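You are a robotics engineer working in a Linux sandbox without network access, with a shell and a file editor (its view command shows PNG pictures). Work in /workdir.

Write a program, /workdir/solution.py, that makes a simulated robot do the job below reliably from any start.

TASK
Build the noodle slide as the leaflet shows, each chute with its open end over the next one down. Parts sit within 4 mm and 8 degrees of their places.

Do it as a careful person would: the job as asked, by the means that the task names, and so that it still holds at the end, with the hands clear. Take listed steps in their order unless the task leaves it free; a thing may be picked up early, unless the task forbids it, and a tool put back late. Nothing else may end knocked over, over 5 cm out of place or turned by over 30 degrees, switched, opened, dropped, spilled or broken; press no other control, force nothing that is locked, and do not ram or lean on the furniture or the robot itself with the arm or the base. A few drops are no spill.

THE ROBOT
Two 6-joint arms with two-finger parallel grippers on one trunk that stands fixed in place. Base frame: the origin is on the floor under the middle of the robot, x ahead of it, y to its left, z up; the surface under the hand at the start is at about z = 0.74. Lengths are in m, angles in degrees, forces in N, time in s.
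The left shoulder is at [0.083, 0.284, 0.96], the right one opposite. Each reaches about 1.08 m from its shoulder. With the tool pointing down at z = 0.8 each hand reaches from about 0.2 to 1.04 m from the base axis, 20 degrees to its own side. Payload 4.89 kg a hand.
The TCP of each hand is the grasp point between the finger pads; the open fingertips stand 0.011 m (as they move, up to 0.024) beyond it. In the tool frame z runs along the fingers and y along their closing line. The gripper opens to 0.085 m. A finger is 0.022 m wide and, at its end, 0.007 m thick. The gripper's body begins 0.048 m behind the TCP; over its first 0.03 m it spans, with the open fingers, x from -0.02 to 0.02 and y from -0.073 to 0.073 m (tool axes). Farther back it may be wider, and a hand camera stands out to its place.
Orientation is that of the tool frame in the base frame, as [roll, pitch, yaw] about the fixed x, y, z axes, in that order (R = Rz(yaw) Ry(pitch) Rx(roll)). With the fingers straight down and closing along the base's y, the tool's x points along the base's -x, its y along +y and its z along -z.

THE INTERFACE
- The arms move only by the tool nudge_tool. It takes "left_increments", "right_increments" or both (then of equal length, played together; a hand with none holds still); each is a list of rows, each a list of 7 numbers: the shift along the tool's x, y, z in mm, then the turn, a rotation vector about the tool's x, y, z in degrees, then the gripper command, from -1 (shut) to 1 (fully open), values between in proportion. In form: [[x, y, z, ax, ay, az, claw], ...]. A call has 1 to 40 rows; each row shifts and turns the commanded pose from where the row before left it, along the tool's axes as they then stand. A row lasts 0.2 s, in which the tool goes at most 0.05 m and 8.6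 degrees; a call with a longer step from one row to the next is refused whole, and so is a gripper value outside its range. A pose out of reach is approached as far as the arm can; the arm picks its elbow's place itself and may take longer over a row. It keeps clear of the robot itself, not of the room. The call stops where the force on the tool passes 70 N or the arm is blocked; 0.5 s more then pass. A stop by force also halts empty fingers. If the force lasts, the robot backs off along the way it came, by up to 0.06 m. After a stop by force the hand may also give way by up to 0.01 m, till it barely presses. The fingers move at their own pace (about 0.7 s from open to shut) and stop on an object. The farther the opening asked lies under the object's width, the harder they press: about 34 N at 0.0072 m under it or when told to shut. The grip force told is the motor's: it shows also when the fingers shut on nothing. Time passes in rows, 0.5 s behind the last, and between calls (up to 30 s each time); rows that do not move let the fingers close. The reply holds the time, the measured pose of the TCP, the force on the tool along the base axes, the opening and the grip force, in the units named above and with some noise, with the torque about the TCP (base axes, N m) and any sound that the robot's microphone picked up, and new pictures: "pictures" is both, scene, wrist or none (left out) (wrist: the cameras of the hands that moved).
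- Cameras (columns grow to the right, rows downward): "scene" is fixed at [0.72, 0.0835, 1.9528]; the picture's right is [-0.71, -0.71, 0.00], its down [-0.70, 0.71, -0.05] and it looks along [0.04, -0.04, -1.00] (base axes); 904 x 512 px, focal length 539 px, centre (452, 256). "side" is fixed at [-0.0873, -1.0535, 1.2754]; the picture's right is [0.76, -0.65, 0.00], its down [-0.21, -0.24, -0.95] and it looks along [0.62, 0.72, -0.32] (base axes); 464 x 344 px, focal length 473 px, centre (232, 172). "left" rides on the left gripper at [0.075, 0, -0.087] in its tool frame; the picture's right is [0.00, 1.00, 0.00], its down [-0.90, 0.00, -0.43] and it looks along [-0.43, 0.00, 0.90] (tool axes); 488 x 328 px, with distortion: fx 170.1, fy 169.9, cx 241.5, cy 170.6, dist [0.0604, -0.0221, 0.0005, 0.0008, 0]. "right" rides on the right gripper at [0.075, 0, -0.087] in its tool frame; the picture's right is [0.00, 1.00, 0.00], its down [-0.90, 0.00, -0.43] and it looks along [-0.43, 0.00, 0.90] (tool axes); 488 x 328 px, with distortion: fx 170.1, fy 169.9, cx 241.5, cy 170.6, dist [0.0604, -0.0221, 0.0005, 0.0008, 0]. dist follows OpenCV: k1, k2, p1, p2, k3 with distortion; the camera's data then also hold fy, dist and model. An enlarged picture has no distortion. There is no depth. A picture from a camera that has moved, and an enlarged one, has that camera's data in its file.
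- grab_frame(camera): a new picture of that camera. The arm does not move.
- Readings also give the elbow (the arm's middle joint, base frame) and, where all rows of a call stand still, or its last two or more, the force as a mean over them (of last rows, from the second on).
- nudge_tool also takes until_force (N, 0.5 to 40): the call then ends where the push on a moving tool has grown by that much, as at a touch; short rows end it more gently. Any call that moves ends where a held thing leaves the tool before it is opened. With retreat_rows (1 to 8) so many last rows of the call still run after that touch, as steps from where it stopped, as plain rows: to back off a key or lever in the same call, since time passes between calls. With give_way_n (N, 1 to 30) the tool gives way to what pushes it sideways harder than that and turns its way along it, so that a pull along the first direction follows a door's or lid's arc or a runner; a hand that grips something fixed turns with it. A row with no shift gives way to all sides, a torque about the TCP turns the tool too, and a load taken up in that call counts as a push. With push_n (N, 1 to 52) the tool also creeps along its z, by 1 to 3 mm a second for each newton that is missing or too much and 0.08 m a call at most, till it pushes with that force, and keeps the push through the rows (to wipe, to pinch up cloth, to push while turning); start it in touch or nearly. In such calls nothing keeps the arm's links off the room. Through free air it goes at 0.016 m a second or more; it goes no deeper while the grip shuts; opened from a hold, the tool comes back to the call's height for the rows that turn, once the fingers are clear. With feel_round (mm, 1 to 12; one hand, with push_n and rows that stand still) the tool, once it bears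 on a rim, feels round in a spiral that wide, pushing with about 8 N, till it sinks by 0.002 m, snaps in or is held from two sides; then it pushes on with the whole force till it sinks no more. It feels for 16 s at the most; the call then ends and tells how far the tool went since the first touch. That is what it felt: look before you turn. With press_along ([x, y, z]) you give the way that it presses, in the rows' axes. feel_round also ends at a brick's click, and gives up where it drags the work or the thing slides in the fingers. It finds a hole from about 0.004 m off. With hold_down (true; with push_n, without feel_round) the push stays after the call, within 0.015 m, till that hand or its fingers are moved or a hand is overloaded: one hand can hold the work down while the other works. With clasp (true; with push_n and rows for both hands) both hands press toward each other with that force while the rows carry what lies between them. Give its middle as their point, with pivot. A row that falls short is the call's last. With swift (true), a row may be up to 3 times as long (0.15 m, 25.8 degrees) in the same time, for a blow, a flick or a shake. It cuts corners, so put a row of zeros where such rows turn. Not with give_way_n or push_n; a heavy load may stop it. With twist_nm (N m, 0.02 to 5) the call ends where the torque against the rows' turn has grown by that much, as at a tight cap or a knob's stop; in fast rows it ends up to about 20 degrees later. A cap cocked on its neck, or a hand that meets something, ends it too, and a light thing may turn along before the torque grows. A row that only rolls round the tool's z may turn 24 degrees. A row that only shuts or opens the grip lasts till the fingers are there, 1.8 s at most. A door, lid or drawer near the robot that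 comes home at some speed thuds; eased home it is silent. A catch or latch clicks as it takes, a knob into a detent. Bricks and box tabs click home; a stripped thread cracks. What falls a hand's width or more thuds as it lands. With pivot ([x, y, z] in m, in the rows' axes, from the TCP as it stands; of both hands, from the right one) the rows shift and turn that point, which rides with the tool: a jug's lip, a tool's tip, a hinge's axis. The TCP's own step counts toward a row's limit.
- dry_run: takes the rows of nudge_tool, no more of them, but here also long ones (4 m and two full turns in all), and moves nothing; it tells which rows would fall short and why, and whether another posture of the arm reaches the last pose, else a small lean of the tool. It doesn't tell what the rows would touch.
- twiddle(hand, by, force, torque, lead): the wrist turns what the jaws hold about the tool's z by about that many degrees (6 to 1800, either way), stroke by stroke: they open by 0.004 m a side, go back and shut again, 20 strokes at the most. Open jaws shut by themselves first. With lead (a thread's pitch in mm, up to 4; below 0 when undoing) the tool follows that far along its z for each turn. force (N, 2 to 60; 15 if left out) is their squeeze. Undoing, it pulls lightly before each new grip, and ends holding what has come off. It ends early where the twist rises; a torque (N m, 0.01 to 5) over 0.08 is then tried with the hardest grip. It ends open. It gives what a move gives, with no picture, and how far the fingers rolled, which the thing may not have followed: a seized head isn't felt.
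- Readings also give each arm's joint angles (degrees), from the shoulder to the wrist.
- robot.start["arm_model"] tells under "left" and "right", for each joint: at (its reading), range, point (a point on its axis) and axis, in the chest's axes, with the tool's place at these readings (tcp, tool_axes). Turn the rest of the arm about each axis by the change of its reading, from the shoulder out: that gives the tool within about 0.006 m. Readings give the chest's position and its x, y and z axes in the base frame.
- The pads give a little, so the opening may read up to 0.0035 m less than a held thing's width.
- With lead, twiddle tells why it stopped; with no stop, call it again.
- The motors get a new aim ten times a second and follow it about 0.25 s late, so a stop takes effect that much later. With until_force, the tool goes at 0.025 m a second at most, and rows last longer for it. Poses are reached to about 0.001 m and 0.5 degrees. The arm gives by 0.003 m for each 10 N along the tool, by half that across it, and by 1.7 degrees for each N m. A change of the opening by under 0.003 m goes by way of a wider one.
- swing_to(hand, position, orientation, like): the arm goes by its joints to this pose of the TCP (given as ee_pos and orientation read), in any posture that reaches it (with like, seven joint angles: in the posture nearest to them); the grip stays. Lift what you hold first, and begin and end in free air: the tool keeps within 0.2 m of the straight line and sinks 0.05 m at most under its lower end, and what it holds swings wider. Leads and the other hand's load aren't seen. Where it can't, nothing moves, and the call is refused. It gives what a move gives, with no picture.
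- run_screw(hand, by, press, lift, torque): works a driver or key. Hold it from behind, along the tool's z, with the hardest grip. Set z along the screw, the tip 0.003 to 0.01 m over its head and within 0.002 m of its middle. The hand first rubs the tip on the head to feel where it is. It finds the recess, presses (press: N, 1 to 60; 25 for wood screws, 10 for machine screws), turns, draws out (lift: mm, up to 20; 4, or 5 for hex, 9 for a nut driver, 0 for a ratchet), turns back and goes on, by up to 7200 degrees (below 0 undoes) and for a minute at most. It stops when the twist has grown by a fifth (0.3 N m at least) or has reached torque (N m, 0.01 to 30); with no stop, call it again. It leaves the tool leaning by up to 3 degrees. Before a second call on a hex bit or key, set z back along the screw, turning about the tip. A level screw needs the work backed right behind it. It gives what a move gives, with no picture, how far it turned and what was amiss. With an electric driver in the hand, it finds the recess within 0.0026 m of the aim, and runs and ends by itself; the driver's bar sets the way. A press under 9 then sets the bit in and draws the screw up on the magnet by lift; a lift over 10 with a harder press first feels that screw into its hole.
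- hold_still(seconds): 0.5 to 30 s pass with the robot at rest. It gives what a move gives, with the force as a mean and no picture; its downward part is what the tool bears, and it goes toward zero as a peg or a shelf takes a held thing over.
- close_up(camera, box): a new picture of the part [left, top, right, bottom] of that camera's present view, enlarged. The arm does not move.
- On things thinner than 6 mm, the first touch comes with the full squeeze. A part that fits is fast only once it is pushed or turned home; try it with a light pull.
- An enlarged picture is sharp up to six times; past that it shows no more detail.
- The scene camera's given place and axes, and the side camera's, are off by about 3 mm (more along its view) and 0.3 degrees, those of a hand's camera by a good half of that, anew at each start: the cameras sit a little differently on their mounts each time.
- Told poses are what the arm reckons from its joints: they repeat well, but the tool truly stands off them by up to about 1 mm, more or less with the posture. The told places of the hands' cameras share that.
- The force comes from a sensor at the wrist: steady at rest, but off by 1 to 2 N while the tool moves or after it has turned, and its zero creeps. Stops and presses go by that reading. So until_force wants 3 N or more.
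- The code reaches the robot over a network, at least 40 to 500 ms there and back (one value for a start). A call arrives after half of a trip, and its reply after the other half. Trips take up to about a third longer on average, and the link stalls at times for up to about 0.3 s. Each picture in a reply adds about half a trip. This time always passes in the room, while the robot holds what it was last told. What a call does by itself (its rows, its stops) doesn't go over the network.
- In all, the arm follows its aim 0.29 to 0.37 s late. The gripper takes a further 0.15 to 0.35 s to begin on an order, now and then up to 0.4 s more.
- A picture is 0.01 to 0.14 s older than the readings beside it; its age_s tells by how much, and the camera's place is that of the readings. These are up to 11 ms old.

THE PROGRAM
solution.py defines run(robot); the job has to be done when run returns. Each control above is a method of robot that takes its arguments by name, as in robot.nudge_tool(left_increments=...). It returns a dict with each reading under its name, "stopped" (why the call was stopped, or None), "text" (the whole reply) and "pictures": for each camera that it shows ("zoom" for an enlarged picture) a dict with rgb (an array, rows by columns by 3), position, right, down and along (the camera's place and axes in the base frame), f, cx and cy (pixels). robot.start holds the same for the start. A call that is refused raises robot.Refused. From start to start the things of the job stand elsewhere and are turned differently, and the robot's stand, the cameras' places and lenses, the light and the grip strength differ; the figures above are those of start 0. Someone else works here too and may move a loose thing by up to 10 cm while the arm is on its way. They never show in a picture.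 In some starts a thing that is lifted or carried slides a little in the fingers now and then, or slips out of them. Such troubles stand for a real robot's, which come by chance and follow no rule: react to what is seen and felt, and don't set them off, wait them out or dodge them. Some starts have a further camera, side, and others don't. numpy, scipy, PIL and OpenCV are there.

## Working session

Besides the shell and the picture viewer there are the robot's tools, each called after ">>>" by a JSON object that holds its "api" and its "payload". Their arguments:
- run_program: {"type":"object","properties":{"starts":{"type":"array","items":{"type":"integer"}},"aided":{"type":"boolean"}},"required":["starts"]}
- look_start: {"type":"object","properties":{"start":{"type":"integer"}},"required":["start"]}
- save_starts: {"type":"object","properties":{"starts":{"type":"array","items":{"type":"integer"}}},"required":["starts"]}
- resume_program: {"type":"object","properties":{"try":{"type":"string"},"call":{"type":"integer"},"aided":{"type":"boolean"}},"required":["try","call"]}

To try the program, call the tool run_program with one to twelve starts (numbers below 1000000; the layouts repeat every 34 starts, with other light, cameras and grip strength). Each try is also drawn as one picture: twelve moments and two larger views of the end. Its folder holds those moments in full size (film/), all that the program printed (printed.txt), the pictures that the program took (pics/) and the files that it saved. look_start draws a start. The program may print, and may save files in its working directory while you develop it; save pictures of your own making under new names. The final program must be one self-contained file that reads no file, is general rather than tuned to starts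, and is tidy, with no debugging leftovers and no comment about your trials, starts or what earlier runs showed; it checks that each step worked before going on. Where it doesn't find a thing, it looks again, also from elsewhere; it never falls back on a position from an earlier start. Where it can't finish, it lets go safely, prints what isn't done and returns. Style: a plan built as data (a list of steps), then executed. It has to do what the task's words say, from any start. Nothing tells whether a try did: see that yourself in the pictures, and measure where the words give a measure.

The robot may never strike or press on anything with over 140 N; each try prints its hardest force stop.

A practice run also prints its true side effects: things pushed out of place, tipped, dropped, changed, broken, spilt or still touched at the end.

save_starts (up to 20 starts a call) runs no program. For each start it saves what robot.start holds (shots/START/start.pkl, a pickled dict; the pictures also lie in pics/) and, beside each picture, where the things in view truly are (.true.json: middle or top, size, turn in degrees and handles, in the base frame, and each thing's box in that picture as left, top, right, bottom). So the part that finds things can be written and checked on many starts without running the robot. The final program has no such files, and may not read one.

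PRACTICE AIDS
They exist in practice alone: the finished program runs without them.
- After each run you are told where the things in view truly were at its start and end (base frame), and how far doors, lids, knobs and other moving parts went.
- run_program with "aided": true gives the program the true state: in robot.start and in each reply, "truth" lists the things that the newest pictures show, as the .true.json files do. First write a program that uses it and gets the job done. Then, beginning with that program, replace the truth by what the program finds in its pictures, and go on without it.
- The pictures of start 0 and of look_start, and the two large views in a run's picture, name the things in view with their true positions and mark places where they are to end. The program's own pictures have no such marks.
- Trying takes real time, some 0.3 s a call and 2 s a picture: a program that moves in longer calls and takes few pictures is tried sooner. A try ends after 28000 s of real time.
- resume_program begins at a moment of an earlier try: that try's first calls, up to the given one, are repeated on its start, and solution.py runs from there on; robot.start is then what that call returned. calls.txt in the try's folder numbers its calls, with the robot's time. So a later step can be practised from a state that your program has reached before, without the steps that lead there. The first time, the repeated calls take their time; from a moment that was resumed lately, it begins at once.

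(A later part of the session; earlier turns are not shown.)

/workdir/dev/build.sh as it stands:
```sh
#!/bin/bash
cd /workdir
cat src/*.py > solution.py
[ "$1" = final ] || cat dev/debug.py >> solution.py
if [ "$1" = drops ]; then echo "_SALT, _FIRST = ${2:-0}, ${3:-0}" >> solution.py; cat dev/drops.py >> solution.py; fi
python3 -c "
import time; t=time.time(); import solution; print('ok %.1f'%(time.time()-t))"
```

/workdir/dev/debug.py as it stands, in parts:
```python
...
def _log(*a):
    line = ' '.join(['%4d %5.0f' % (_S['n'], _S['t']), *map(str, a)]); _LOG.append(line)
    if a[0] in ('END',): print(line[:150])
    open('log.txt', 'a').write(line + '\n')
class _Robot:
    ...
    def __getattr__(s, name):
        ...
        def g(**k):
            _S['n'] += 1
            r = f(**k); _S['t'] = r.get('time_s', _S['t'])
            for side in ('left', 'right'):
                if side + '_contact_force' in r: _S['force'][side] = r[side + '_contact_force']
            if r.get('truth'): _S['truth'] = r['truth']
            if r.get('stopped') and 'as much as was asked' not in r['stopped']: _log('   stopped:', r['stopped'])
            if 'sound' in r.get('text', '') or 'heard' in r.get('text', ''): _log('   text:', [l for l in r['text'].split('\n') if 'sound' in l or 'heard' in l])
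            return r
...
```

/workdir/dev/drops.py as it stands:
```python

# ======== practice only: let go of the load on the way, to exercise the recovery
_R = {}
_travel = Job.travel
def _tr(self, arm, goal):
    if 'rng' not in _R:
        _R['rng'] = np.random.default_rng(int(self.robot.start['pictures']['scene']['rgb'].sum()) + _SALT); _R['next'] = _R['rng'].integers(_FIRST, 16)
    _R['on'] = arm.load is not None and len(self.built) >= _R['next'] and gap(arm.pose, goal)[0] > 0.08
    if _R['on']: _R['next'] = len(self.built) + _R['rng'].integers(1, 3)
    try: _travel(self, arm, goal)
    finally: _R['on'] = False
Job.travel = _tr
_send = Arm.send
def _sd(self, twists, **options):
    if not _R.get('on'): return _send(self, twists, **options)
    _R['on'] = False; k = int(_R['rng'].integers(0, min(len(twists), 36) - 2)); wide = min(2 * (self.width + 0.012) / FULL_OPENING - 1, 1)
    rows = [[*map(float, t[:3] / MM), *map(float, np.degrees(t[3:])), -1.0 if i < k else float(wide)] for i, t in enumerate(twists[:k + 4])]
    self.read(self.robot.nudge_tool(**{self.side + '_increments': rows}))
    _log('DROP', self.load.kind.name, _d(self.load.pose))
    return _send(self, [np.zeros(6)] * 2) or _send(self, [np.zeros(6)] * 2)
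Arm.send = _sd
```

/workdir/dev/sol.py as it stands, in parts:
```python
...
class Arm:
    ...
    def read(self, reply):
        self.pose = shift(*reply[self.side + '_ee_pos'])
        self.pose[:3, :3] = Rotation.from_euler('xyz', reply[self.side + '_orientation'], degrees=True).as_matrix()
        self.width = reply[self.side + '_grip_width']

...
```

>>> {"api": "save_starts", "payload": {"starts": [20,21,22,23,24,25,26,27,28,29,30,31]}}

```text
shots/20: start.pkl, pics/000_scene.true.json, pics/000_right.true.json, pics/000_left.true.json, pics/000_side.true.json
shots/21: start.pkl, pics/000_scene.true.json, pics/000_right.true.json, pics/000_left.true.json, pics/000_side.true.json
shots/22: start.pkl, pics/000_scene.true.json, pics/000_right.true.json, pics/000_left.true.json, pics/000_side.true.json
shots/23: start.pkl, pics/000_scene.true.json, pics/000_right.true.json, pics/000_left.true.json, pics/000_side.true.json
shots/24: start.pkl, pics/000_scene.true.json, pics/000_right.true.json, pics/000_left.true.json, pics/000_side.true.json
shots/25: start.pkl, pics/000_scene.true.json, pics/000_right.true.json, pics/000_left.true.json, pics/000_side.true.json
shots/26: start.pkl, pics/000_scene.true.json, pics/000_right.true.json, pics/000_left.true.json, pics/000_side.true.json
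shots/27: start.pkl, pics/000_scene.true.json, pics/000_right.true.json, pics/000_left.true.json, pics/000_side.true.json
shots/28: start.pkl, pics/000_scene.true.json, pics/000_right.true.json, pics/000_left.true.json, pics/000_side.true.json
shots/29: start.pkl, pics/000_scene.true.json, pics/000_right.true.json, pics/000_left.true.json, pics/000_side.true.json
shots/30: start.pkl, pics/000_scene.true.json, pics/000_right.true.json, pics/000_left.true.json, pics/000_side.true.json
shots/31: start.pkl, pics/000_scene.true.json, pics/000_right.true.json, pics/000_left.true.json, pics/000_side.true.json
```

```bash
cd /workdir && ls shots | tr '\n' ' '; (python3 dev/plan_test.py 22 20 24 26 28 30 0 2 > /tmp/a.txt 2>&1 & python3 dev/plan_test.py 21 23 25 27 29 31 1 3 > /tmp/b.txt 2>&1; wait; cat /tmp/a.txt /tmp/b.txt)
```

```text
0 1 10 11 12 13 14 15 16 17 18 19 2 20 21 22 23 24 25 26 27 28 29 3 30 31 4 5 6 7 8 9 22 ok 78s | ch:r30>(701,60) sp:r0>(720,161)
20 ok 58s | sp:r0>(689,115)
Traceback (most recent call last):
  File "/workdir/dev/plan_test.py", line 100, in <module>
    s,seed=map(int,(a+'.0').split('.')[:2]); play(make(s,seed),a)
                                                  ~~~~^^^^^^^^
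  File "/workdir/dev/plan_test.py", line 61, in make
    st,v,T,things=world(s); job=Sim(types.SimpleNamespace(start=st)); job.table=T; job.out=[]
                  ~~~~~^^^
  File "/workdir/dev/plan_test.py", line 13, in world
    out.append(('cup',max(F,key=lambda f:f[0])[2])); pickle.dump((T,out),open(f,'wb'))
                      ~~~^^^^^^^^^^^^^^^^^^^^^
ValueError: max() iterable argument is empty
21 ok 67s | ch:r23/w5/c6 sp:r0>(719,98)
Traceback (most recent call last):
  File "/workdir/dev/plan_test.py", line 100, in <module>
    s,seed=map(int,(a+'.0').split('.')[:2]); play(make(s,seed),a)
                                                  ~~~~^^^^^^^^
  File "/workdir/dev/plan_test.py", line 61, in make
    st,v,T,things=world(s); job=Sim(types.SimpleNamespace(start=st)); job.table=T; job.out=[]
                  ~~~~~^^^
  File "/workdir/dev/plan_test.py", line 13, in world
    out.append(('cup',max(F,key=lambda f:f[0])[2])); pickle.dump((T,out),open(f,'wb'))
                      ~~~^^^^^^^^^^^^^^^^^^^^^
ValueError: max() iterable argument is empty
```

```bash
cd /workdir && sed -i "s/out.append(('cup',max(F,key=lambda f:f\[0\])\[2\])); pickle/out+=[('cup',max(F,key=lambda f:f[0])[2])] if F else []; pickle/" dev/plan_test.py && (python3 dev/plan_test.py 24 26 28 30 0 2 4 6 > /tmp/a.txt 2>&1 & python3 dev/plan_test.py 23 25 27 29 31 1 3 5 > /tmp/b.txt 2>&1; wait; cat /tmp/a.txt /tmp/b.txt)
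```

```text
24 ok 77s | ch:r30>(686,-9)
26 ok 68s | ch:r30>(692,-38) sp:r0>(701,56)
28 ok 56s |
30 ok 61s | ch:r8/w40/c4 sp:r0>(691,56)
0 ok 56s | ch:r33/w40/c2 sp:l0>(756,111)
2 ok 64s | ch:r16>(691,-20) sp:r0>(690,178)
4 ok 54s |
6 ok 62s | ch:r33/w40/c2 sp:r0>(736,101)
23 ok 72s | ch:r33/w40/c2 ch:r30>(811,-508)
25 ok 67s | sp:r0>(693,24)
27 ok 64s lo:l30>(965,480) | ch:r21/w40/c4 sp:r0>(679,68)
29 ok 63s sh:l30>(975,480) | ch:r33/w40/c6 sp:r15>(690,135)
31 ok 66s | ch:r47>(716,-19) sp:r0>(709,53)
1 ok 54s |
3 ok 65s lo:l15>(980,515) ch:r45/w4/c6>(944,-424) | ch:r16/w4/c6 ch:l30/w40/c2 sp:r0>(695,179)
5 ok 60s | ch:r19/w40/c5 sp:r0>(700,181)
```

```bash
cd /workdir && (python3 dev/plan_test.py 8 10 12 14 16 18 7 > /tmp/a.txt 2>&1 & python3 dev/plan_test.py 9 11 13 15 17 19 > /tmp/b.txt 2>&1; wait; cat /tmp/a.txt /tmp/b.txt)
```

```text
8 ok 65s ch:r27/w6/c8>(949,-581) |
10 ok 57s |
12 ok 51s | sp:l0>(709,-1)
14 ok 47s | ch:r23/w5/c8 sp:r30>(706,186)
16 ok 52s ch:r45/w4/c6>(971,-515) |
18 ok 67s lo:l30>(845,430) |
7 ok 79s lo:l15>(920,485) | sp:r0>(684,120)
9 ok 77s | ch:r30>(696,-145) sp:r0>(689,-1)
11 ok 51s | ch:r30/w4/c7
13 ok 45s |
15 ok 56s | sh:l30>(750,-159) sp:r0>(745,-44)
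17 ok 69s | ch:r30>(648,71)
19 ok 56s |
```

```bash
cd /workdir && python3 - <<'E'
p='dev/debug.py'; s=open(p).read()
a="            if 'sound' in r.get"
s=s.replace(a,"            if 'out of reach' in r.get('text', ''): _log('   SHORT:', [l[-170:] for l in r['text'].split('\\n') if 'out of reach' in l])\n"+a,1)
open(p,'w').write(s)
E
dev/build.sh
```

```text
ok 0.8
```

>>> {"api": "run_program", "payload": {"starts": [22,23,25,26,31,29], "aided": true}}

```text
start 22: the program ran to its end; ended at 1068 s after 479 calls; force stops 0; side effects: none; picture: runs/024_start22/film.png
truly, at the start (base frame, m): noodle slide base middle [0.861, 0.018, 0.765], turned -88.0 degrees; short post middle [0.677, 0.364, 0.768], turned 12.0 degrees; chute middle [0.672, -0.119, 0.761], turned -98.0 degrees; long post middle [0.685, 0.216, 0.786], turned -13.0 degrees; chute middle [0.784, -0.445, 0.761], turned -126.0 degrees; long post middle [0.701, 0.491, 0.782], turned -129.0 degrees; short post middle [0.652, 0.027, 0.764], turned -145.0 degrees; chute middle [0.827, -0.218, 0.765], turned 161.0 degrees; long post middle [0.666, 0.144, 0.782], turned 44.0 degrees; long post middle [0.891, 0.51, 0.782], turned -172.0 degrees; chute middle [1.056, -0.277, 0.761], turned 1.0 degrees; long post middle [0.843, 0.273, 0.786], turned -42.0 degrees; long post middle [0.778, 0.376, 0.786], turned 3.0 degrees; short post middle [0.743, 0.255, 0.768], turned -140.0 degrees; spout middle [0.639, -0.353, 0.759], turned 11.0 degrees; water wheel middle [0.905, -0.39, 0.769], turned -90.0 degrees
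truly, at the end (base frame, m): noodle slide base middle [0.861, 0.018, 0.765], turned -88.0 degrees; short post middle [0.943, -0.044, 0.85], turned 2.0 degrees; chute middle [0.943, -0.04, 0.883], turned -88.0 degrees; long post middle [0.937, 0.152, 0.796], turned 92.0 degrees; chute middle [0.831, -0.065, 0.811], turned 92.0 degrees; long post middle [0.938, 0.152, 0.868], turned -178.0 degrees; short post middle [0.831, -0.06, 0.778], turned -178.0 degrees; chute middle [0.901, -0.106, 0.847], turned -178.0 degrees; long post middle [0.943, -0.045, 0.796], turned 2.0 degrees; long post middle [0.94, 0.06, 0.796], turned -178.0 degrees; chute middle [0.939, 0.065, 0.919], turned -88.0 degrees; long post middle [0.939, 0.061, 0.868], turned -88.0 degrees; long post middle [0.897, -0.106, 0.796], turned 4.0 degrees; short post middle [0.938, 0.152, 0.922], turned 91.0 degrees; spout middle [0.938, 0.136, 0.953], turned -89.0 degrees; water wheel middle [0.828, 0.028, 0.782], turned -88.0 degrees
 479  1063 END cpu 74 built 16

start 23: the program ran to its end; ended at 1090 s after 557 calls; force stops 0; side effects: none; picture: runs/024_start23/film.png
truly, at the start (base frame, m): noodle slide base middle [0.851, -0.038, 0.765], turned -5.0 degrees; short post middle [0.788, 0.503, 0.764], turned -13.0 degrees; chute middle [0.678, -0.358, 0.761], turned 92.0 degrees; long post middle [0.852, 0.215, 0.786], turned 117.0 degrees; chute middle [0.826, -0.266, 0.765], turned -90.0 degrees; long post middle [1.004, 0.216, 0.786], turned -108.0 degrees; short post middle [0.751, 0.153, 0.764], turned -57.0 degrees; chute middle [0.906, -0.25, 0.765], turned 97.0 degrees; long post middle [0.896, 0.296, 0.786], turned -49.0 degrees; long post middle [0.836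, 0.163, 0.782], turned -97.0 degrees; chute middle [1.051, -0.293, 0.761], turned 177.0 degrees; long post middle [0.998, 0.114, 0.782], turned -73.0 degrees; long post middle [0.943, 0.494, 0.782], turned 47.0 degrees; short post middle [0.872, 0.351, 0.768], turned 61.0 degrees; spout middle [0.758, -0.303, 0.763], turned -127.0 degrees; water wheel middle [0.955, -0.39, 0.769], turned -90.0 degrees
truly, at the end (base frame, m): noodle slide base middle [0.851, -0.038, 0.765], turned -5.0 degrees; short post middle [0.923, 0.036, 0.85], turned -95.0 degrees; chute middle [0.978, -0.012, 0.847], turned -95.0 degrees; long post middle [0.818, 0.046, 0.796], turned 85.0 degrees; chute middle [0.929, -0.077, 0.811], turned 175.0 degrees; long post middle [0.818, 0.046, 0.868], turned -95.0 degrees; short post middle [0.925, -0.076, 0.778], turned -95.0 degrees; chute middle [0.919, 0.036, 0.883], turned -4.0 degrees; long post middle [0.923, 0.036, 0.796], turned -95.0 degrees; long post middle [0.726, 0.053, 0.796], turned -96.0 degrees; chute middle [0.813, 0.046, 0.919], turned -5.0 degrees; long post middle [0.978, -0.016, 0.796], turned -95.0 degrees; long post middle [0.726, 0.053, 0.868], turned -6.0 degrees; short post middle [0.726, 0.053, 0.922], turned -5.0 degrees; spout middle [0.743, 0.051, 0.953], turned -5.0 degrees; water wheel middle [0.836, -0.068, 0.782], turned -5.0 degrees
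Setback: the chute cannot be put in place as it is held
Setback: the chute cannot be put in place as it is held
Setback: the chute is not in the fingers
 557  1088 END cpu 84 built 16

start 25: the program ran to its end; ended at 866 s after 483 calls; force stops 0; side effects: none; picture: runs/024_start25/film.png
truly, at the start (base frame, m): noodle slide base middle [0.858, -0.046, 0.765], turned -96.0 degrees; short post middle [0.82, 0.336, 0.768], turned -47.0 degrees; chute middle [0.697, -0.316, 0.765], turned -90.0 degrees; long post middle [0.689, 0.074, 0.782], turned 106.0 degrees; chute middle [0.776, -0.316, 0.765], turned -90.0 degrees; long post middle [0.64, 0.351, 0.782], turned 131.0 degrees; short post middle [0.822, 0.216, 0.768], turned -1.0 degrees; chute middle [0.855, -0.316, 0.765], turned -90.0 degrees; long post middle [0.654, -0.047, 0.782], turned -27.0 degrees; long post middle [0.83, 0.289, 0.786], turned 10.0 degrees; chute middle [1.021, -0.45, 0.761], turned -100.0 degrees; long post middle [0.639, 0.028, 0.782], turned -77.0 degrees; long post middle [0.914, 0.197, 0.786], turned -9.0 degrees; short post middle [0.881, 0.31, 0.768], turned -37.0 degrees; spout middle [0.936, -0.527, 0.759], turned 14.0 degrees; water wheel middle [0.905, -0.44, 0.769], turned -90.0 degrees
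truly, at the end (base frame, m): noodle slide base middle [0.858, -0.046, 0.765], turned -96.0 degrees; short post middle [0.818, -0.12, 0.778], turned -96.0 degrees; chute middle [0.932, -0.116, 0.883], turned -96.0 degrees; long post middle [0.877, -0.174, 0.796], turned 83.0 degrees; chute middle [0.882, -0.175, 0.847], turned 174.0 degrees; long post middle [0.942, -0.014, 0.868], turned 84.0 degrees; short post middle [0.931, -0.12, 0.85], turned -6.0 degrees; chute middle [0.818, -0.124, 0.811], turned 84.0 degrees; long post middle [0.931, -0.119, 0.796], turned -6.0 degrees; long post middle [0.951, 0.077, 0.796], turned 87.0 degrees; chute middle [0.942, -0.01, 0.919], turned -96.0 degrees; long post middle [0.951, 0.077, 0.868], turned -1.0 degrees; long post middle [0.942, -0.015, 0.796], turned -5.0 degrees; short post middle [0.951, 0.077, 0.922], turned -90.0 degrees; spout middle [0.951, 0.061, 0.953], turned -91.0 degrees; water wheel middle [0.829, -0.031, 0.782], turned -96.0 degrees
 483   865 END cpu 67 built 16

start 26: the program ran to its end; ended at 1927 s after 910 calls; force stops 0; side effects: none; picture: runs/024_start26/film.png
truly, at the start (base frame, m): noodle slide base middle [0.872, -0.102, 0.765], turned -90.0 degrees; short post middle [0.721, 0.127, 0.768], turned 32.0 degrees; chute middle [0.696, -0.171, 0.761], turned -112.0 degrees; long post middle [0.721, 0.009, 0.782], turned 32.0 degrees; chute middle [0.733, -0.364, 0.765], turned 61.0 degrees; long post middle [1.024, 0.295, 0.782], turned -60.0 degrees; short post middle [0.8, 0.461, 0.764], turned 171.0 degrees; chute middle [0.88, -0.359, 0.765], turned -120.0 degrees; long post middle [0.918, 0.276, 0.786], turned 159.0 degrees; long post middle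 [0.904, 0.174, 0.786], turned 158.0 degrees; chute middle [1.072, -0.493, 0.761], turned 120.0 degrees; long post middle [1.061, 0.229, 0.782], turned -176.0 degrees; long post middle [0.775, 0.251, 0.786], turned 56.0 degrees; short post middle [0.625, 0.168, 0.764], turned 69.0 degrees; spout middle [0.811, -0.605, 0.759], turned 82.0 degrees; water wheel middle [0.905, -0.49, 0.769], turned -90.0 degrees
truly, at the end (base frame, m): noodle slide base middle [0.872, -0.102, 0.765], turned -90.0 degrees; short post middle [0.952, -0.166, 0.85], turned 1.0 degrees; chute middle [0.84, -0.184, 0.811], turned 90.0 degrees; long post middle [0.952, -0.062, 0.796], turned 0.0 degrees; chute middle [0.909, -0.227, 0.847], turned -180.0 degrees; long post middle [0.951, 0.03, 0.868], turned -91.0 degrees; short post middle [0.951, 0.03, 0.922], turned -180.0 degrees; chute middle [0.951, -0.161, 0.883], turned -89.0 degrees; long post middle [0.904, -0.227, 0.796], turned 91.0 degrees; long post middle [0.951, 0.03, 0.796], turned -180.0 degrees; chute middle [0.951, -0.057, 0.919], turned -90.0 degrees; long post middle [0.952, -0.062, 0.868], turned 90.0 degrees; long post middle [0.952, -0.166, 0.796], turned 1.0 degrees; short post middle [0.84, -0.179, 0.778], turned 0.0 degrees; spout middle [0.981, -0.004, 0.761], turned -176.0 degrees; water wheel middle [0.838, -0.089, 0.782], turned -90.0 degrees
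Setback: the cup is not between the fingers
Setback: the chute cannot be put in place as it is held
Setback: the spout does not go onto the first peg
Setback: no grip is free on a spout
Setback: no grip is free on a spout
Setback: no grip is free on a spout
Setback: no grip is free on a spout
Setback: no grip is free on a spout
Setback: no grip is free on a spout
Not done: spout on the first peg
 910  1909 END cpu 198 built 15

start 31: the program ran to its end; ended at 1245 s after 587 calls; force stops 0; side effects: none; picture: runs/024_start31/film.png
truly, at the start (base frame, m): noodle slide base middle [0.866, -0.034, 0.765], turned -84.0 degrees; short post middle [0.849, 0.164, 0.768], turned 49.0 degrees; chute middle [0.684, -0.198, 0.761], turned 86.0 degrees; long post middle [0.779, 0.447, 0.782], turned 130.0 degrees; chute middle [0.816, -0.3, 0.765], turned 35.0 degrees; long post middle [0.75, 0.286, 0.786], turned -79.0 degrees; short post middle [0.675, 0.438, 0.764], turned -177.0 degrees; chute middle [0.86, -0.491, 0.761], turned 0.0 degrees; long post middle [0.641, 0.297, 0.782], turned -119.0 degrees; long post middle [0.724, 0.348, 0.786], turned -24.0 degrees; chute middle [1.031, -0.382, 0.757], turned 77.0 degrees; long post middle [0.663, 0.111, 0.782], turned 166.0 degrees; long post middle [0.64, -0.008, 0.782], turned -131.0 degrees; short post middle [0.916, 0.191, 0.768], turned -45.0 degrees; spout middle [0.682, -0.562, 0.759], turned -173.0 degrees; water wheel middle [0.914, -0.424, 0.769], turned -86.0 degrees
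truly, at the end (base frame, m): noodle slide base middle [0.866, -0.034, 0.765], turned -84.0 degrees; short post middle [0.952, -0.091, 0.85], turned 7.0 degrees; chute middle [0.915, -0.155, 0.847], turned -174.0 degrees; long post middle [0.932, 0.106, 0.868], turned 96.0 degrees; chute middle [0.951, -0.086, 0.883], turned -84.0 degrees; long post middle [0.942, 0.014, 0.796], turned 6.0 degrees; short post middle [0.842, -0.114, 0.778], turned -174.0 degrees; chute middle [0.843, -0.119, 0.811], turned 96.0 degrees; long post middle [0.911, -0.155, 0.796], turned -174.0 degrees; long post middle [0.942, 0.015, 0.868], turned -175.0 degrees; chute middle [0.942, 0.019, 0.919], turned -84.0 degrees; long post middle [0.952, -0.09, 0.796], turned -173.0 degrees; long post middle [0.932, 0.106, 0.796], turned -84.0 degrees; short post middle [0.932, 0.106, 0.922], turned 6.0 degrees; spout middle [0.934, 0.09, 0.953], turned -84.0 degrees; water wheel middle [0.834, -0.025, 0.782], turned -84.0 degrees
Setback: the spout is not in the fingers
Setback: the fingers met something near the spout
 587  1243 END cpu 85 built 16

start 29: the program ran to its end; ended at 1094 s after 495 calls; force stops 0; side effects: none; picture: runs/024_start29/film.png
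truly, at the start (base frame, m): noodle slide base middle [0.835, 0.005, 0.765], turned -90.0 degrees; short post middle [0.909, 0.34, 0.768], turned -139.0 degrees; chute middle [0.682, -0.245, 0.765], turned 50.0 degrees; long post middle [0.945, 0.414, 0.786], turned 76.0 degrees; chute middle [0.776, -0.266, 0.765], turned -90.0 degrees; long post middle [0.802, 0.386, 0.786], turned 145.0 degrees; short post middle [0.976, 0.078, 0.764], turned 18.0 degrees; chute middle [0.855, -0.239, 0.765], turned 103.0 degrees; long post middle [0.693, 0.349, 0.786], turned 58.0 degrees; long post middle [0.709, 0.222, 0.786], turned 100.0 degrees; chute middle [0.997, -0.29, 0.761], turned -70.0 degrees; long post middle [0.66, 0.081, 0.782], turned 107.0 degrees; long post middle [0.686, -0.05, 0.782], turned -71.0 degrees; short post middle [0.842, 0.488, 0.764], turned 103.0 degrees; spout middle [0.968, -0.512, 0.759], turned -91.0 degrees; water wheel middle [0.905, -0.39, 0.769], turned -90.0 degrees
truly, at the end (base frame, m): noodle slide base middle [0.835, 0.005, 0.765], turned -90.0 degrees; short post middle [0.916, 0.136, 0.922], turned -90.0 degrees; chute middle [0.804, -0.076, 0.811], turned 90.0 degrees; long post middle [0.915, 0.045, 0.796], turned 90.0 degrees; chute middle [0.872, -0.12, 0.847], turned -180.0 degrees; long post middle [0.915, 0.136, 0.868], turned 90.0 degrees; short post middle [0.803, -0.072, 0.778], turned 0.0 degrees; chute middle [0.914, 0.049, 0.919], turned -90.0 degrees; long post middle [0.915, 0.045, 0.868], turned -89.0 degrees; long post middle [0.867, -0.12, 0.796], turned 90.0 degrees; chute middle [0.914, -0.056, 0.883], turned -90.0 degrees; long post middle [0.915, 0.137, 0.796], turned 90.0 degrees; long post middle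 [0.915, -0.06, 0.796], turned -90.0 degrees; short post middle [0.915, -0.06, 0.85], turned 0.0 degrees; spout middle [0.915, 0.12, 0.953], turned -91.0 degrees; water wheel middle [0.803, 0.016, 0.782], turned -90.0 degrees
Setback: the chute is not between the fingers
 495  1088 END cpu 65 built 16
```

```bash
cd /workdir && grep -n "SHORT" runs/024_*/log.txt | cut -c1-220 | head; sed -n '/BUILT 8/,$p' runs/024_start26/log.txt | cut -c1-230 | head -70
```

```text
 456   868 BUILT 8 chute second peg [0.68] [-0.3 -0.2 0.0 | -0.0 0.2 1.1] ERR [-0.7 -0.8 -0.5] y-0.9 t0.0/0
 456   868   choose 1.2s ('right', 'spout', '(807.2 -620.1 741.9 y82.0 t0.0)', 'w30 c0.0 slant 0', '(731.5 61.5 740.0 y-135.0 t0.0)')
 458   877   inspect 1 [0.67, 0.68] (808.0 -621.1 740.3 y82.2 t0.1) ERR [-0.8  0.1  0.2] y0.2 t0.1/0
 458   877   choose 1.1s ('right', 'spout', '(808.0 -621.1 740.3 y82.2 t0.1)', 'w30 c0.0 slant 0', '(731.5 61.5 740.0 y-135.0 t0.0)')
 466   892   took w30.0 [-1.5 0.0 0.3 | 0.3 0.2 -0.0]
 469   902   hold [0.68, 0.7] False w30.0 [-1.1 0.2 1.0 | 0.6 0.4 0.2] loose [-0.6 -0.1 1.1 | -1.0 -1.6 -0.5] ERR [-0.6  0.6 -0.2] y-0.3 t0.3/0
 473   909   lower short 0.2 off [-0.2 0.3 0.2 | 0.1 0.1 -0.3] F [0.1, 0.1, 2.5]
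 476   914   set down (731.5 61.5 740.0 y-135.0 t0.0)
 476   914   choose 0.0s ('left', 'spout', '(731.5 61.5 740.0 y-135.0 t0.0)', 'w30 c0.0 slant 45', False)
 479   928   inspect 1 [0.57, 0.57] (731.2 59.5 739.7 y-134.8 t0.1) ERR [-1.2 -2.  -0.3] y0.2 t0.1/0
 479   928   choose 0.0s ('left', 'spout', '(731.2 59.5 739.7 y-134.8 t0.1)', 'w30 c0.0 slant 45', False)
 487   942   took w30.0 [0.0 0.0 -0.1 | 0.3 0.1 -0.2]
 490   948   seat [0.51, 0.51, 0.68] base (870.0 -103.2 739.9 y-90.0 t0.0) [-131.7 80.8 194.0 | -0.0 -0.0 -0.2]
 491   948   hold [0.52, 0.59] 0.59 w30.0 [0.1 -0.8 -3.3 | 0.3 10.9 -0.9] loose [0.1 -0.8 -3.3 | 0.3 10.9 -0.9] ERR [-3.4  3.  -1.8] y0.3 t11.1/0
 496   957   lower short 13.8 off [0.1 -1.0 13.8 | -0.2 -0.5 -0.0] F [0.0, -0.1, 1.8]
 500   960   seat [0.5, 0.51, 0.77] base (870.0 -103.4 739.9 y-90.1 t0.0) [-131.9 81.0 194.0 | -0.0 -0.0 -0.2]
 501   960   hold [0.55, 0.57] False w30.0 [0.2 -0.7 -3.4 | -0.0 11.0 1.1] loose [0.1 -0.4 -3.1 | -0.3 11.3 2.2] ERR [-2.6  3.3 -3.6] y0.2 t2.3/11
 506   969   lower short 13.7 off [0.1 -0.8 13.7 | -0.1 -0.2 0.0] F [0.6, 0.5, 1.4]
 510   972   seat [0.52, 0.51, 0.77] base (870.2 -103.5 739.9 y-89.9 t0.0) [-132.0 80.8 194.0 | -0.0 0.0 -0.2]
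 511   972   hold [0.59, 0.57] False w30.0 [0.2 -0.9 -3.4 | 0.2 11.0 -0.7] loose [0.2 -0.9 -3.3 | 0.7 12.4 -0.5] ERR [-3.   2.6 -3.3] y0.6 t1.3/11
 516   980   lower short 14.0 off [0.5 -0.3 14.0 | -0.3 0.1 0.3] F [0.2, 0.0, 2.0]
 520   986   lower short 13.8 off [-0.8 0.1 13.8 | -0.3 -0.2 -0.1] F [0.2, 0.1, 0.9]
 524   991   lower short 13.7 off [-0.4 0.1 13.7 | -0.1 0.3 0.0] F [0.3, 0.4, 1.2]
 528   997   lower short 13.3 off [-0.4 -0.8 13.3 | -0.4 -0.1 -0.1] F [0.0, 0.3, 1.0]
 532  1003   lower short 13.4 off [0.1 -0.5 13.4 | -0.1 0.1 -0.2] F [0.4, -0.1, 1.5]
 536  1009   lower short 14.1 off [0.2 -0.3 14.1 | 0.2 -0.3 -0.1] F [0.3, -0.1, 1.4]
 537  1012 SETBACK the spout does not go onto the first peg [] (964.1 29.5 963.3 y-89.9 t2.0)
 540  1023    text: ['heard: thud']
 542  1027 put away
 587  1176   examine spout False 13 0.16 (951.1 28.3 947.9 y-90.4 t0.2) ERR [-30.   15.9 205.8] y85.6 t0.2/90
 594  1205   examine chute True 13 0.73 (958.5 -40.8 900.0 y-88.5 t17.0) ERR [-1.2  0.1  0.2] y0.5 t17.0/17
 601  1234   examine short post True 13 0.71 (947.4 46.5 898.4 y-1.1 t10.0) ERR [-0.7 -1.3  0. ] y-1.1 t10.0/10
 608  1269   examine long post True 13 0.64 (957.7 -41.1 898.5 y-33.2 t168.0) ERR [ -1.6  -2.6 -11.6] y-33.2 t168.0/12
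 615  1300   examine long post False 13 0.38 (950.0 30.4 825.9 y-89.9 t0.0) ERR [  1.  -12.6  -1.1] y0.1 t0.0/10
 619  1318 audit [0.35, 0.38, 0.38, 0.37, 0.37, 0.36, 0.35, 0.38, 0.37, 0.37, 0.3, 0.35, 0.37, 0.25] 11
 626  1346   examine spout True 13 0.72 (993.5 16.5 754.1 y-175.6 t90.2) ERR [-1.3  0.3 -1.3] y0.4 t90.2/90
 633  1378   examine long post True 13 0.7 (948.6 45.0 890.7 y35.7 t170.3) ERR [  0.5  -5.  -19.7] y35.7 t170.3/10
 633  1378 survey 47s base (870.0 -101.9 740.0 y-89.9 t0.0) leaflet (1040.2 -72.6 744.8 y2.9 t0.8) missing [] built 11 odd [('chute', '(958.5 -40.8 900.0 y-88.5 t17.0)', 'ERR [-1.2  0.1  0.2] y0.5 t17.0/17'), ('short post', '(947.
 633  1378   choose 1.2s ('left', 'short post', '(947.4 46.5 898.4 y-1.1 t10.0)', 'w26 c0.0 slant 40', '(1005.0 230.0 740.0 y15.0 t0.0)')
 639  1402   inspect 3 [0.8, 0.74, 0.74] (947.5 46.8 898.6 y-0.6 t9.5) ERR [-0.7 -1.2  0.2] y-0.6 t9.5/10
 639  1402   choose 1.0s ('left', 'short post', '(947.5 46.8 898.6 y-0.6 t9.5)', 'w26 c0.0 slant 39', '(1005.0 230.0 740.0 y15.0 t0.0)')
 647  1421   took w25.7 [0.5 0.0 -0.3 | 0.2 -0.3 0.1]
 649  1424   hold [0.85, 0.87] False w25.7 [0.4 -0.4 -0.1 | -0.5 -0.5 0.1] loose [0.4 -0.5 -0.0 | -1.1 -0.7 -0.7] ERR [-0.8 -1.6 -0.2] y-0.6 t0.5/1
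 653  1431   lower short 0.1 off [-0.1 0.4 0.1 | 0.0 0.1 -0.0] F [0.1, -0.4, 1.6]
 656  1437   set down (1005.0 230.0 740.0 y15.0 t0.0)
 656  1437   choose 1.4s ('left', 'chute', '(958.5 -40.8 900.0 y-88.5 t17.0)', 'w40 c2.9 slant 36', '(1005.0 325.7 740.0 y-90.0 t0.0)')
 662  1452   inspect 3 [0.66, 0.28, 0.8, 0.8, 0.18] (960.0 -43.6 899.0 y-89.0 t12.2) ERR [-0.4 -1.4  0.1] y-0.0 t12.2/12
 662  1452   choose 0.6s ('left', 'chute', '(960.0 -43.6 899.0 y-89.0 t12.2)', 'w40 c2.9 slant 44', '(1005.0 325.7 740.0 y-90.0 t0.0)')
 670  1472   took w39.6 [0.5 0.0 0.7 | -0.2 0.1 0.1]
 672  1478   hold [0.72, 0.74] False w39.6 [0.8 -0.1 -0.0 | -0.4 0.2 -1.2] loose [1.0 -0.0 -0.5 | -0.4 0.2 -1.2] ERR [-0.  -1.6  0.2] y0.4 t0.3/0
 676  1484   lower short 0.6 off [0.6 -0.4 0.6 | -0.2 -0.2 0.3] F [-0.2, -0.5, 2.5]
 679  1490   set down (1005.0 325.7 740.0 y-90.0 t0.0)
 679  1490   choose 0.4s None
 679  1490   choose 0.2s None
 679  1490   choose 0.2s None
 679  1490   choose 0.3s None
 679  1490   choose 0.2s None
 679  1490   choose 0.1s None
 679  1490   choose 0.1s None
 679  1490   choose 0.1s None
 679  1490   choose 0.1s None
 679  1490   choose 0.1s None
 679  1490   choose 0.1s None
 679  1490   choose 0.1s None
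 679  1490   choose 2.0s ('right', 'chute', '(950.5 -166.6 862.0 y-89.9 t0.0)', 'w40 c0.4 slant 17', '(668.1 -153.1 740.0 y-45.0 t0.0)')
 682  1508   inspect 1 [0.67, 0.37] (950.8 -166.2 862.8 y-89.7 t0.0) ERR [-1.2  0.1  0.1] y0.3 t0.0/0
 682  1508   choose 2.0s ('right', 'chute', '(950.8 -166.2 862.8 y-89.7 t0.0)', 'w40 c0.4 slant 17', '(668.1 -153.1 740.0 y-45.0 t0.0)')
 690  1525   took w39.9 [-0.9 0.0 -0.1 | 0.1 -0.4 -0.2]
 692  1530   hold [0.71, 0.71] False w39.9 [0.0 -0.2 0.4 | -0.1 -0.5 -0.2] loose [0.1 -0.3 0.5 | -0.5 -0.5 -0.1] ERR [-1.5 -0.4  0.3] y0.1 t0.1/0
 696  1537   lower short 0.6 off [-1.0 -0.2 0.6 | -0.2 0.0 0.2] F [0.5, -0.3, 2.6]
```

```bash
cd /workdir && for s in 23 26; do grep -B7 -A2 "cannot be put" runs/024_start$s/log.txt | cut -c1-230; echo; done; echo 25; sed -n '/BUILT 8/,$p' runs/024_start25/log.txt | cut -c1-200; echo 31; sed -n '/BUILT 8/,$p' runs/024_start31/log.txt | cut -c1-200
```

```text
 353   663   hold [0.78, 0.78] False w39.6 [-0.3 -0.5 -0.3 | -0.4 0.2 -0.1] loose [-0.3 -0.6 -0.3 | -0.7 0.2 -0.0] ERR [-0.7 -0.3  0.6] y0.5 t0.2/0
 358   673   lower short 0.2 off [-0.1 0.5 0.2 | 0.1 0.1 0.2] F [0.0, -0.1, 2.6]
 362   679 BUILT 5 chute fifth peg [0.88] [-0.2 0.5 0.2 | 0.0 0.1 0.3] ERR [-0.7  0.4 -0.7] y0.2 t0.0/0
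 362   679   choose 0.1s ('right', 'chute', '(1046.9 -292.1 741.8 y177.2 t0.0)', 'w40 c1.4 slant 31', False)
 364   682   inspect 1 [0.82, 0.82] (1046.1 -292.9 740.2 y177.2 t0.0) ERR [-0.5 -0.1 -0.5] y0.2 t0.0/0
 364   682   choose 0.0s ('right', 'chute', '(1046.1 -292.9 740.2 y177.2 t0.0)', 'w40 c1.4 slant 31', False)
 372   696   took w39.9 [0.6 0.0 0.3 | 0.3 0.2 0.1]
 372   696 SETBACK the chute cannot be put in place as it is held [] (1046.1 -292.9 740.2 y177.2 t0.0)
 378   713 put away
 387   719 audit [0.85, 0.63, 0.64, 0.56, 0.7, 0.7, 0.51] 12
 387   719 survey 3s base (850.3 -38.0 740.0 y-4.8 t0.0) leaflet (1091.4 -7.4 745.3 y3.1 t1.3) missing [] built 12 odd []
 387   719   choose 0.1s ('right', 'chute', '(1005.7 -474.8 740.5 y179.5 t0.2)', 'w40 c1.4 slant 31', False)
 389   731   inspect 1 [0.81, 0.81] (1006.4 -474.5 740.3 y-179.4 t0.2) ERR [-0.3  0.5 -0.4] y0.6 t0.2/0
 389   731   choose 0.0s ('right', 'chute', '(1006.4 -474.5 740.3 y-179.4 t0.2)', 'w40 c1.4 slant 31', False)
 397   745   took w39.9 [0.5 0.0 -0.9 | -0.1 0.3 0.2]
 400   751   seat [0.62, 0.62, 0.8] base (850.1 -38.3 740.0 y-4.7 t0.0) [125.0 32.8 86.0 | 0.0 0.0 0.3]
 401   751   hold [0.78, 0.78] False w39.9 [0.2 -0.3 -0.5 | 0.2 0.7 -0.4] loose [0.1 -0.2 -0.2 | 0.6 0.6 -0.7] ERR [-0.7 -0.5  0.7] y0.2 t0.3/0
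 401   751 SETBACK the chute cannot be put in place as it is held [0.78, 0.78] (964.3 -8.6 893.2 y-94.7 t0.7)
 407   771 put away
 417   782 audit [0.85, 0.63, 0.63, 0.57, 0.69, 0.7, 0.52] 12

 402   765 BUILT 7 chute third peg [0.67] [-0.3 0.0 0.6 | -0.4 0.1 -0.0] ERR [-1.7 -0.1 -0.2] y0.3 t0.0/0
 402   765   choose 0.0s ('right', 'chute', '(1067.1 -487.7 741.8 y119.8 t0.2)', 'w40 c5.0 slant 45', False)
 404   770   inspect 1 [0.82, 0.82] (1068.4 -488.2 740.3 y119.8 t0.2) ERR [-1.4  1.1 -0.4] y-0.2 t0.2/0
 404   770   choose 0.0s ('right', 'chute', '(1068.4 -488.2 740.3 y119.8 t0.2)', 'w40 c5.0 slant 45', False)
 412   784   took w39.9 [-1.7 0.0 -0.1 | 0.2 0.2 -0.1]
 416   798   seat [0.45, 0.46, 0.87] base (870.5 -102.1 739.9 y-89.8 t0.0) [-39.5 80.3 158.0 | -0.0 0.0 0.6]
 417   798   hold [0.88, 0.88] False w39.9 [-0.2 0.1 0.8 | 0.2 0.2 -0.2] loose [0.5 0.1 0.4 | 0.2 -0.2 -0.2] ERR [-0.7 -0.5  0.1] y0.5 t0.4/0
 417   798 SETBACK the chute cannot be put in place as it is held [0.88, 0.88] (903.5 -60.9 927.1 y-89.5 t0.6)
 423   815 put away
 433   821 audit [0.88, 0.84, 0.86, 0.71, 0.61, 0.65, 0.72] 14

25
 430   766 BUILT 8 chute second peg [0.68] [0.3 -0.9 0.2 | 0.0 -0.2 0.2] ERR [ 1.5 -1.6 -0.5] y-0.5 t0.0/0
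 430   766   choose 1.4s ('right', 'spout', '(918.1 -531.4 741.6 y13.9 t0.0)', 'w30 c0.0 slant 0', '(733.1 109.1 740.0 y-120.0 t0.0)')
 432   773   inspect 1 [0.64, 0.64] (920.8 -531.3 738.5 y13.8 t0.1) ERR [ 0.6 -0.4 -1.5] y-0.2 t0.1/0
 432   773   choose 1.1s ('right', 'spout', '(920.8 -531.3 738.5 y13.8 t0.1)', 'w30 c0.0 slant 0', '(733.1 109.1 740.0 y-120.0 t0.0)')
 440   788   took w29.5 [-0.1 0.0 -0.1 | -0.3 -0.0 -0.4]
 443   798   hold [0.61, 0.58] False w29.5 [-0.6 -0.5 -0.4 | 0.1 0.0 -0.1] loose [-0.7 -0.9 -0.6 | -0.3 0.3 -0.5] ERR [ 0.1 -1.  -1. ] y-1.0 t0.3/0
 447   804   lower short -0.8 off [1.1 -0.1 -0.8 | 0.1 -0.1 0.1] F [0.7, 0.5, 0.1]
 450   810   set down (733.1 109.1 740.0 y-120.0 t0.0)
 450   810   choose 0.0s ('left', 'spout', '(733.1 109.1 740.0 y-120.0 t0.0)', 'w30 c0.0 slant 45', False)
 453   823   inspect 1 [0.57, 0.57] (732.4 106.6 739.1 y-119.4 t0.1) ERR [-0.6 -2.6 -0.9] y-0.4 t0.1/0
 453   823   choose 0.0s ('left', 'spout', '(732.4 106.6 739.1 y-119.4 t0.1)', 'w30 c0.0 slant 45', False)
 461   837   took w30.1 [-0.0 -0.0 -0.1 | -0.1 0.1 0.1]
 464   843   seat [0.41, 0.41, 0.71] base (858.2 -45.3 739.8 y-96.5 t0.0) [-131.3 78.8 194.0 | -0.0 -0.0 1.0]
 465   843   hold [0.52, 0.53] 0.55 w29.5 [-0.5 -0.1 -0.9 | -0.0 0.5 -0.2] loose [-0.0 -0.2 -3.7 | -0.2 5.1 1.4] ERR [-1.  0.  1.] y-4.4 t0.5/1
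 470   852   lower short 0.8 off [-0.2 -0.7 0.8 | -0.0 -0.1 -0.0] F [-0.3, -0.2, 2.6]
 474   858 BUILT 9 spout first peg [0.63] [1.1 -2.1 0.2 | -0.5 -0.7 5.7] ERR [ 0.2 -0.3 -0.1] y-5.5 t0.0/0
 483   865 audit [0.68, 0.82, 0.91, 0.81, 0.83, 0.73, 0.64] 16
 483   865 survey 3s base (858.5 -47.4 740.1 y-96.0 t0.0) leaflet (1032.5 -68.3 745.0 y-7.0 t1.2) missing [] built 16 odd []
 483   865 END cpu 67 built 16
31
 475   985 BUILT 8 chute second peg [0.76] [-0.0 0.1 0.2 | -0.2 0.3 -0.1] ERR [-0.8  0.6 -0.6] y-0.3 t0.0/0
 475   985   choose 1.6s ('right', 'spout', '(697.4 -559.5 741.7 y-173.2 t0.0)', 'w30 c0.0 slant 0', '(699.1 83.1 740.0 y-150.0 t0.0)')
 478   998   inspect 1 [0.69, 0.7] (699.0 -560.3 740.0 y-173.0 t0.1) ERR [ 0.8 -0.3 -0.1] y0.0 t0.1/0
 478   998   choose 1.4s ('right', 'spout', '(699.0 -560.3 740.0 y-173.0 t0.1)', 'w30 c0.0 slant 0', '(699.1 83.1 740.0 y-150.0 t0.0)')
 486  1015   took w30.0 [0.5 0.0 -0.5 | 0.2 -0.1 0.0]
 487  1018    stopped: stopped in row 11 (right hand): the held thing left the tool; the commanded pose is now the measured one
 487  1018 SETBACK the spout is not in the fingers [] (699.0 -560.3 740.0 y-173.0 t0.1)
 500  1042 audit [0.8, 0.8, 0.84, 0.74, 0.66, 0.64, 0.62, 0.05] 15
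 507  1065   examine spout True 1 0.79 (725.4 -504.0 754.5 y93.2 t90.2) ERR [ 1.4  0.1 -1. ] y-0.8 t90.2/90
 507  1065 survey 3s base (866.7 -34.1 740.1 y-84.2 t0.0) leaflet (1043.8 -78.2 744.9 y9.0 t1.2) missing [] built 15 odd [('spout', '(725.4 -504.0 754.5 y93.2 t90.2)', 'ERR [ 1.4  0.1 -1. ] y-0.8 t90.
 507  1065   choose 1.0s ('right', 'spout', '(725.4 -504.0 754.5 y93.2 t90.2)', 'w14 c8.0 slant 30', '(699.1 103.1 740.0 y-150.0 t0.0)')
 513  1082   inspect 3 [0.67, 0.66, 0.72, 0.72, 0.72] (725.4 -504.6 754.6 y93.9 t90.4) ERR [ 1.2 -0.4 -0.3] y-0.1 t90.4/90
 513  1082   choose 1.1s ('right', 'spout', '(725.4 -504.6 754.6 y93.9 t90.4)', 'w14 c8.0 slant 31', '(699.1 103.1 740.0 y-150.0 t0.0)')
 519  1098 SETBACK the fingers met something near the spout [] (725.4 -504.6 754.6 y93.9 t90.4)
 530  1108 audit [0.8, 0.81, 0.84, 0.74, 0.68, 0.64, 0.63] 15
 530  1108 survey 2s base (866.8 -34.1 740.1 y-84.2 t0.0) leaflet (1043.8 -78.2 744.9 y9.0 t1.2) missing [] built 15 odd [('spout', '(725.3 -504.5 754.3 y93.6 t90.0)', 'ERR [ 1.3 -0.4 -0.4] y-0.4 t90.
 530  1108   choose 1.5s ('right', 'spout', '(725.3 -504.5 754.3 y93.6 t90.0)', 'w14 c8.0 slant 31', '(700.8 99.3 740.0 y75.0 t0.0)')
 536  1134   inspect 3 [0.76, 0.76, 0.75, 0.75, 0.75] (725.3 -504.5 754.9 y93.9 t90.1) ERR [ 1.1 -0.3  0.1] y-0.1 t90.1/90
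 536  1134   choose 1.4s ('right', 'spout', '(725.3 -504.5 754.9 y93.9 t90.1)', 'w14 c8.0 slant 31', '(700.8 99.3 740.0 y75.0 t0.0)')
 544  1152   took w13.2 [1.8 0.0 -0.5 | -0.2 -0.3 -0.1]
 547  1164   hold [0.68, 0.7] False w13.2 [0.6 -0.2 -0.9 | -0.7 -0.2 -0.3] loose [-0.1 -0.7 0.5 | -1.2 1.9 0.4] ERR [ 0.  -0.1  0.5] y1.1 t0.6/1
 551  1172   lower short 0.6 off [-0.1 -0.1 0.6 | 0.1 -0.2 0.0] F [0.9, -1.0, 3.7]
 554  1178   set down (700.8 99.3 740.0 y75.0 t0.0)
 554  1178   choose 0.0s ('left', 'spout', '(700.8 99.3 740.0 y75.0 t0.0)', 'w30 c0.0 slant 30', False)
 557  1194   inspect 1 [0.65, 0.64] (699.6 99.7 738.5 y73.7 t0.0) ERR [-0.8  1.3 -1.5] y-0.3 t0.0/0
 557  1194   choose 0.0s ('left', 'spout', '(699.6 99.7 738.5 y73.7 t0.0)', 'w30 c0.0 slant 30', False)
 565  1208   took w30.0 [0.6 -0.0 -0.1 | -0.0 0.2 -0.2]
 569  1219   seat [0.49, 0.49, 0.7] base (866.1 -33.2 739.9 y-83.9 t0.0) [-132.4 79.9 194.0 | -0.0 0.0 -0.3]
 570  1219   hold [0.66, 0.65] False w30.0 [0.3 0.1 -0.3 | -0.1 0.4 0.0] loose [0.3 0.2 -0.4 | 0.1 0.5 -0.0] ERR [-0.2  0.4 -0.2] y0.0 t0.3/0
 575  1230   lower short 0.2 off [0.1 -0.1 0.2 | 0.2 -0.1 -0.2] F [-0.3, 0.2, 2.4]
 579  1236 BUILT 9 spout first peg [0.71] [-0.7 -0.7 0.1 | -0.6 0.9 0.2] ERR [-0.1  0.5 -0.1] y0.1 t0.0/0
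 587  1243 audit [0.69, 0.76, 0.8, 0.85, 0.73, 0.64, 0.62] 16
 587  1243 survey 2s base (866.6 -34.1 740.1 y-84.2 t0.0) leaflet (1043.7 -78.2 744.9 y9.0 t1.2) missing [] built 16 odd []
 587  1243 END cpu 85 built 16
```

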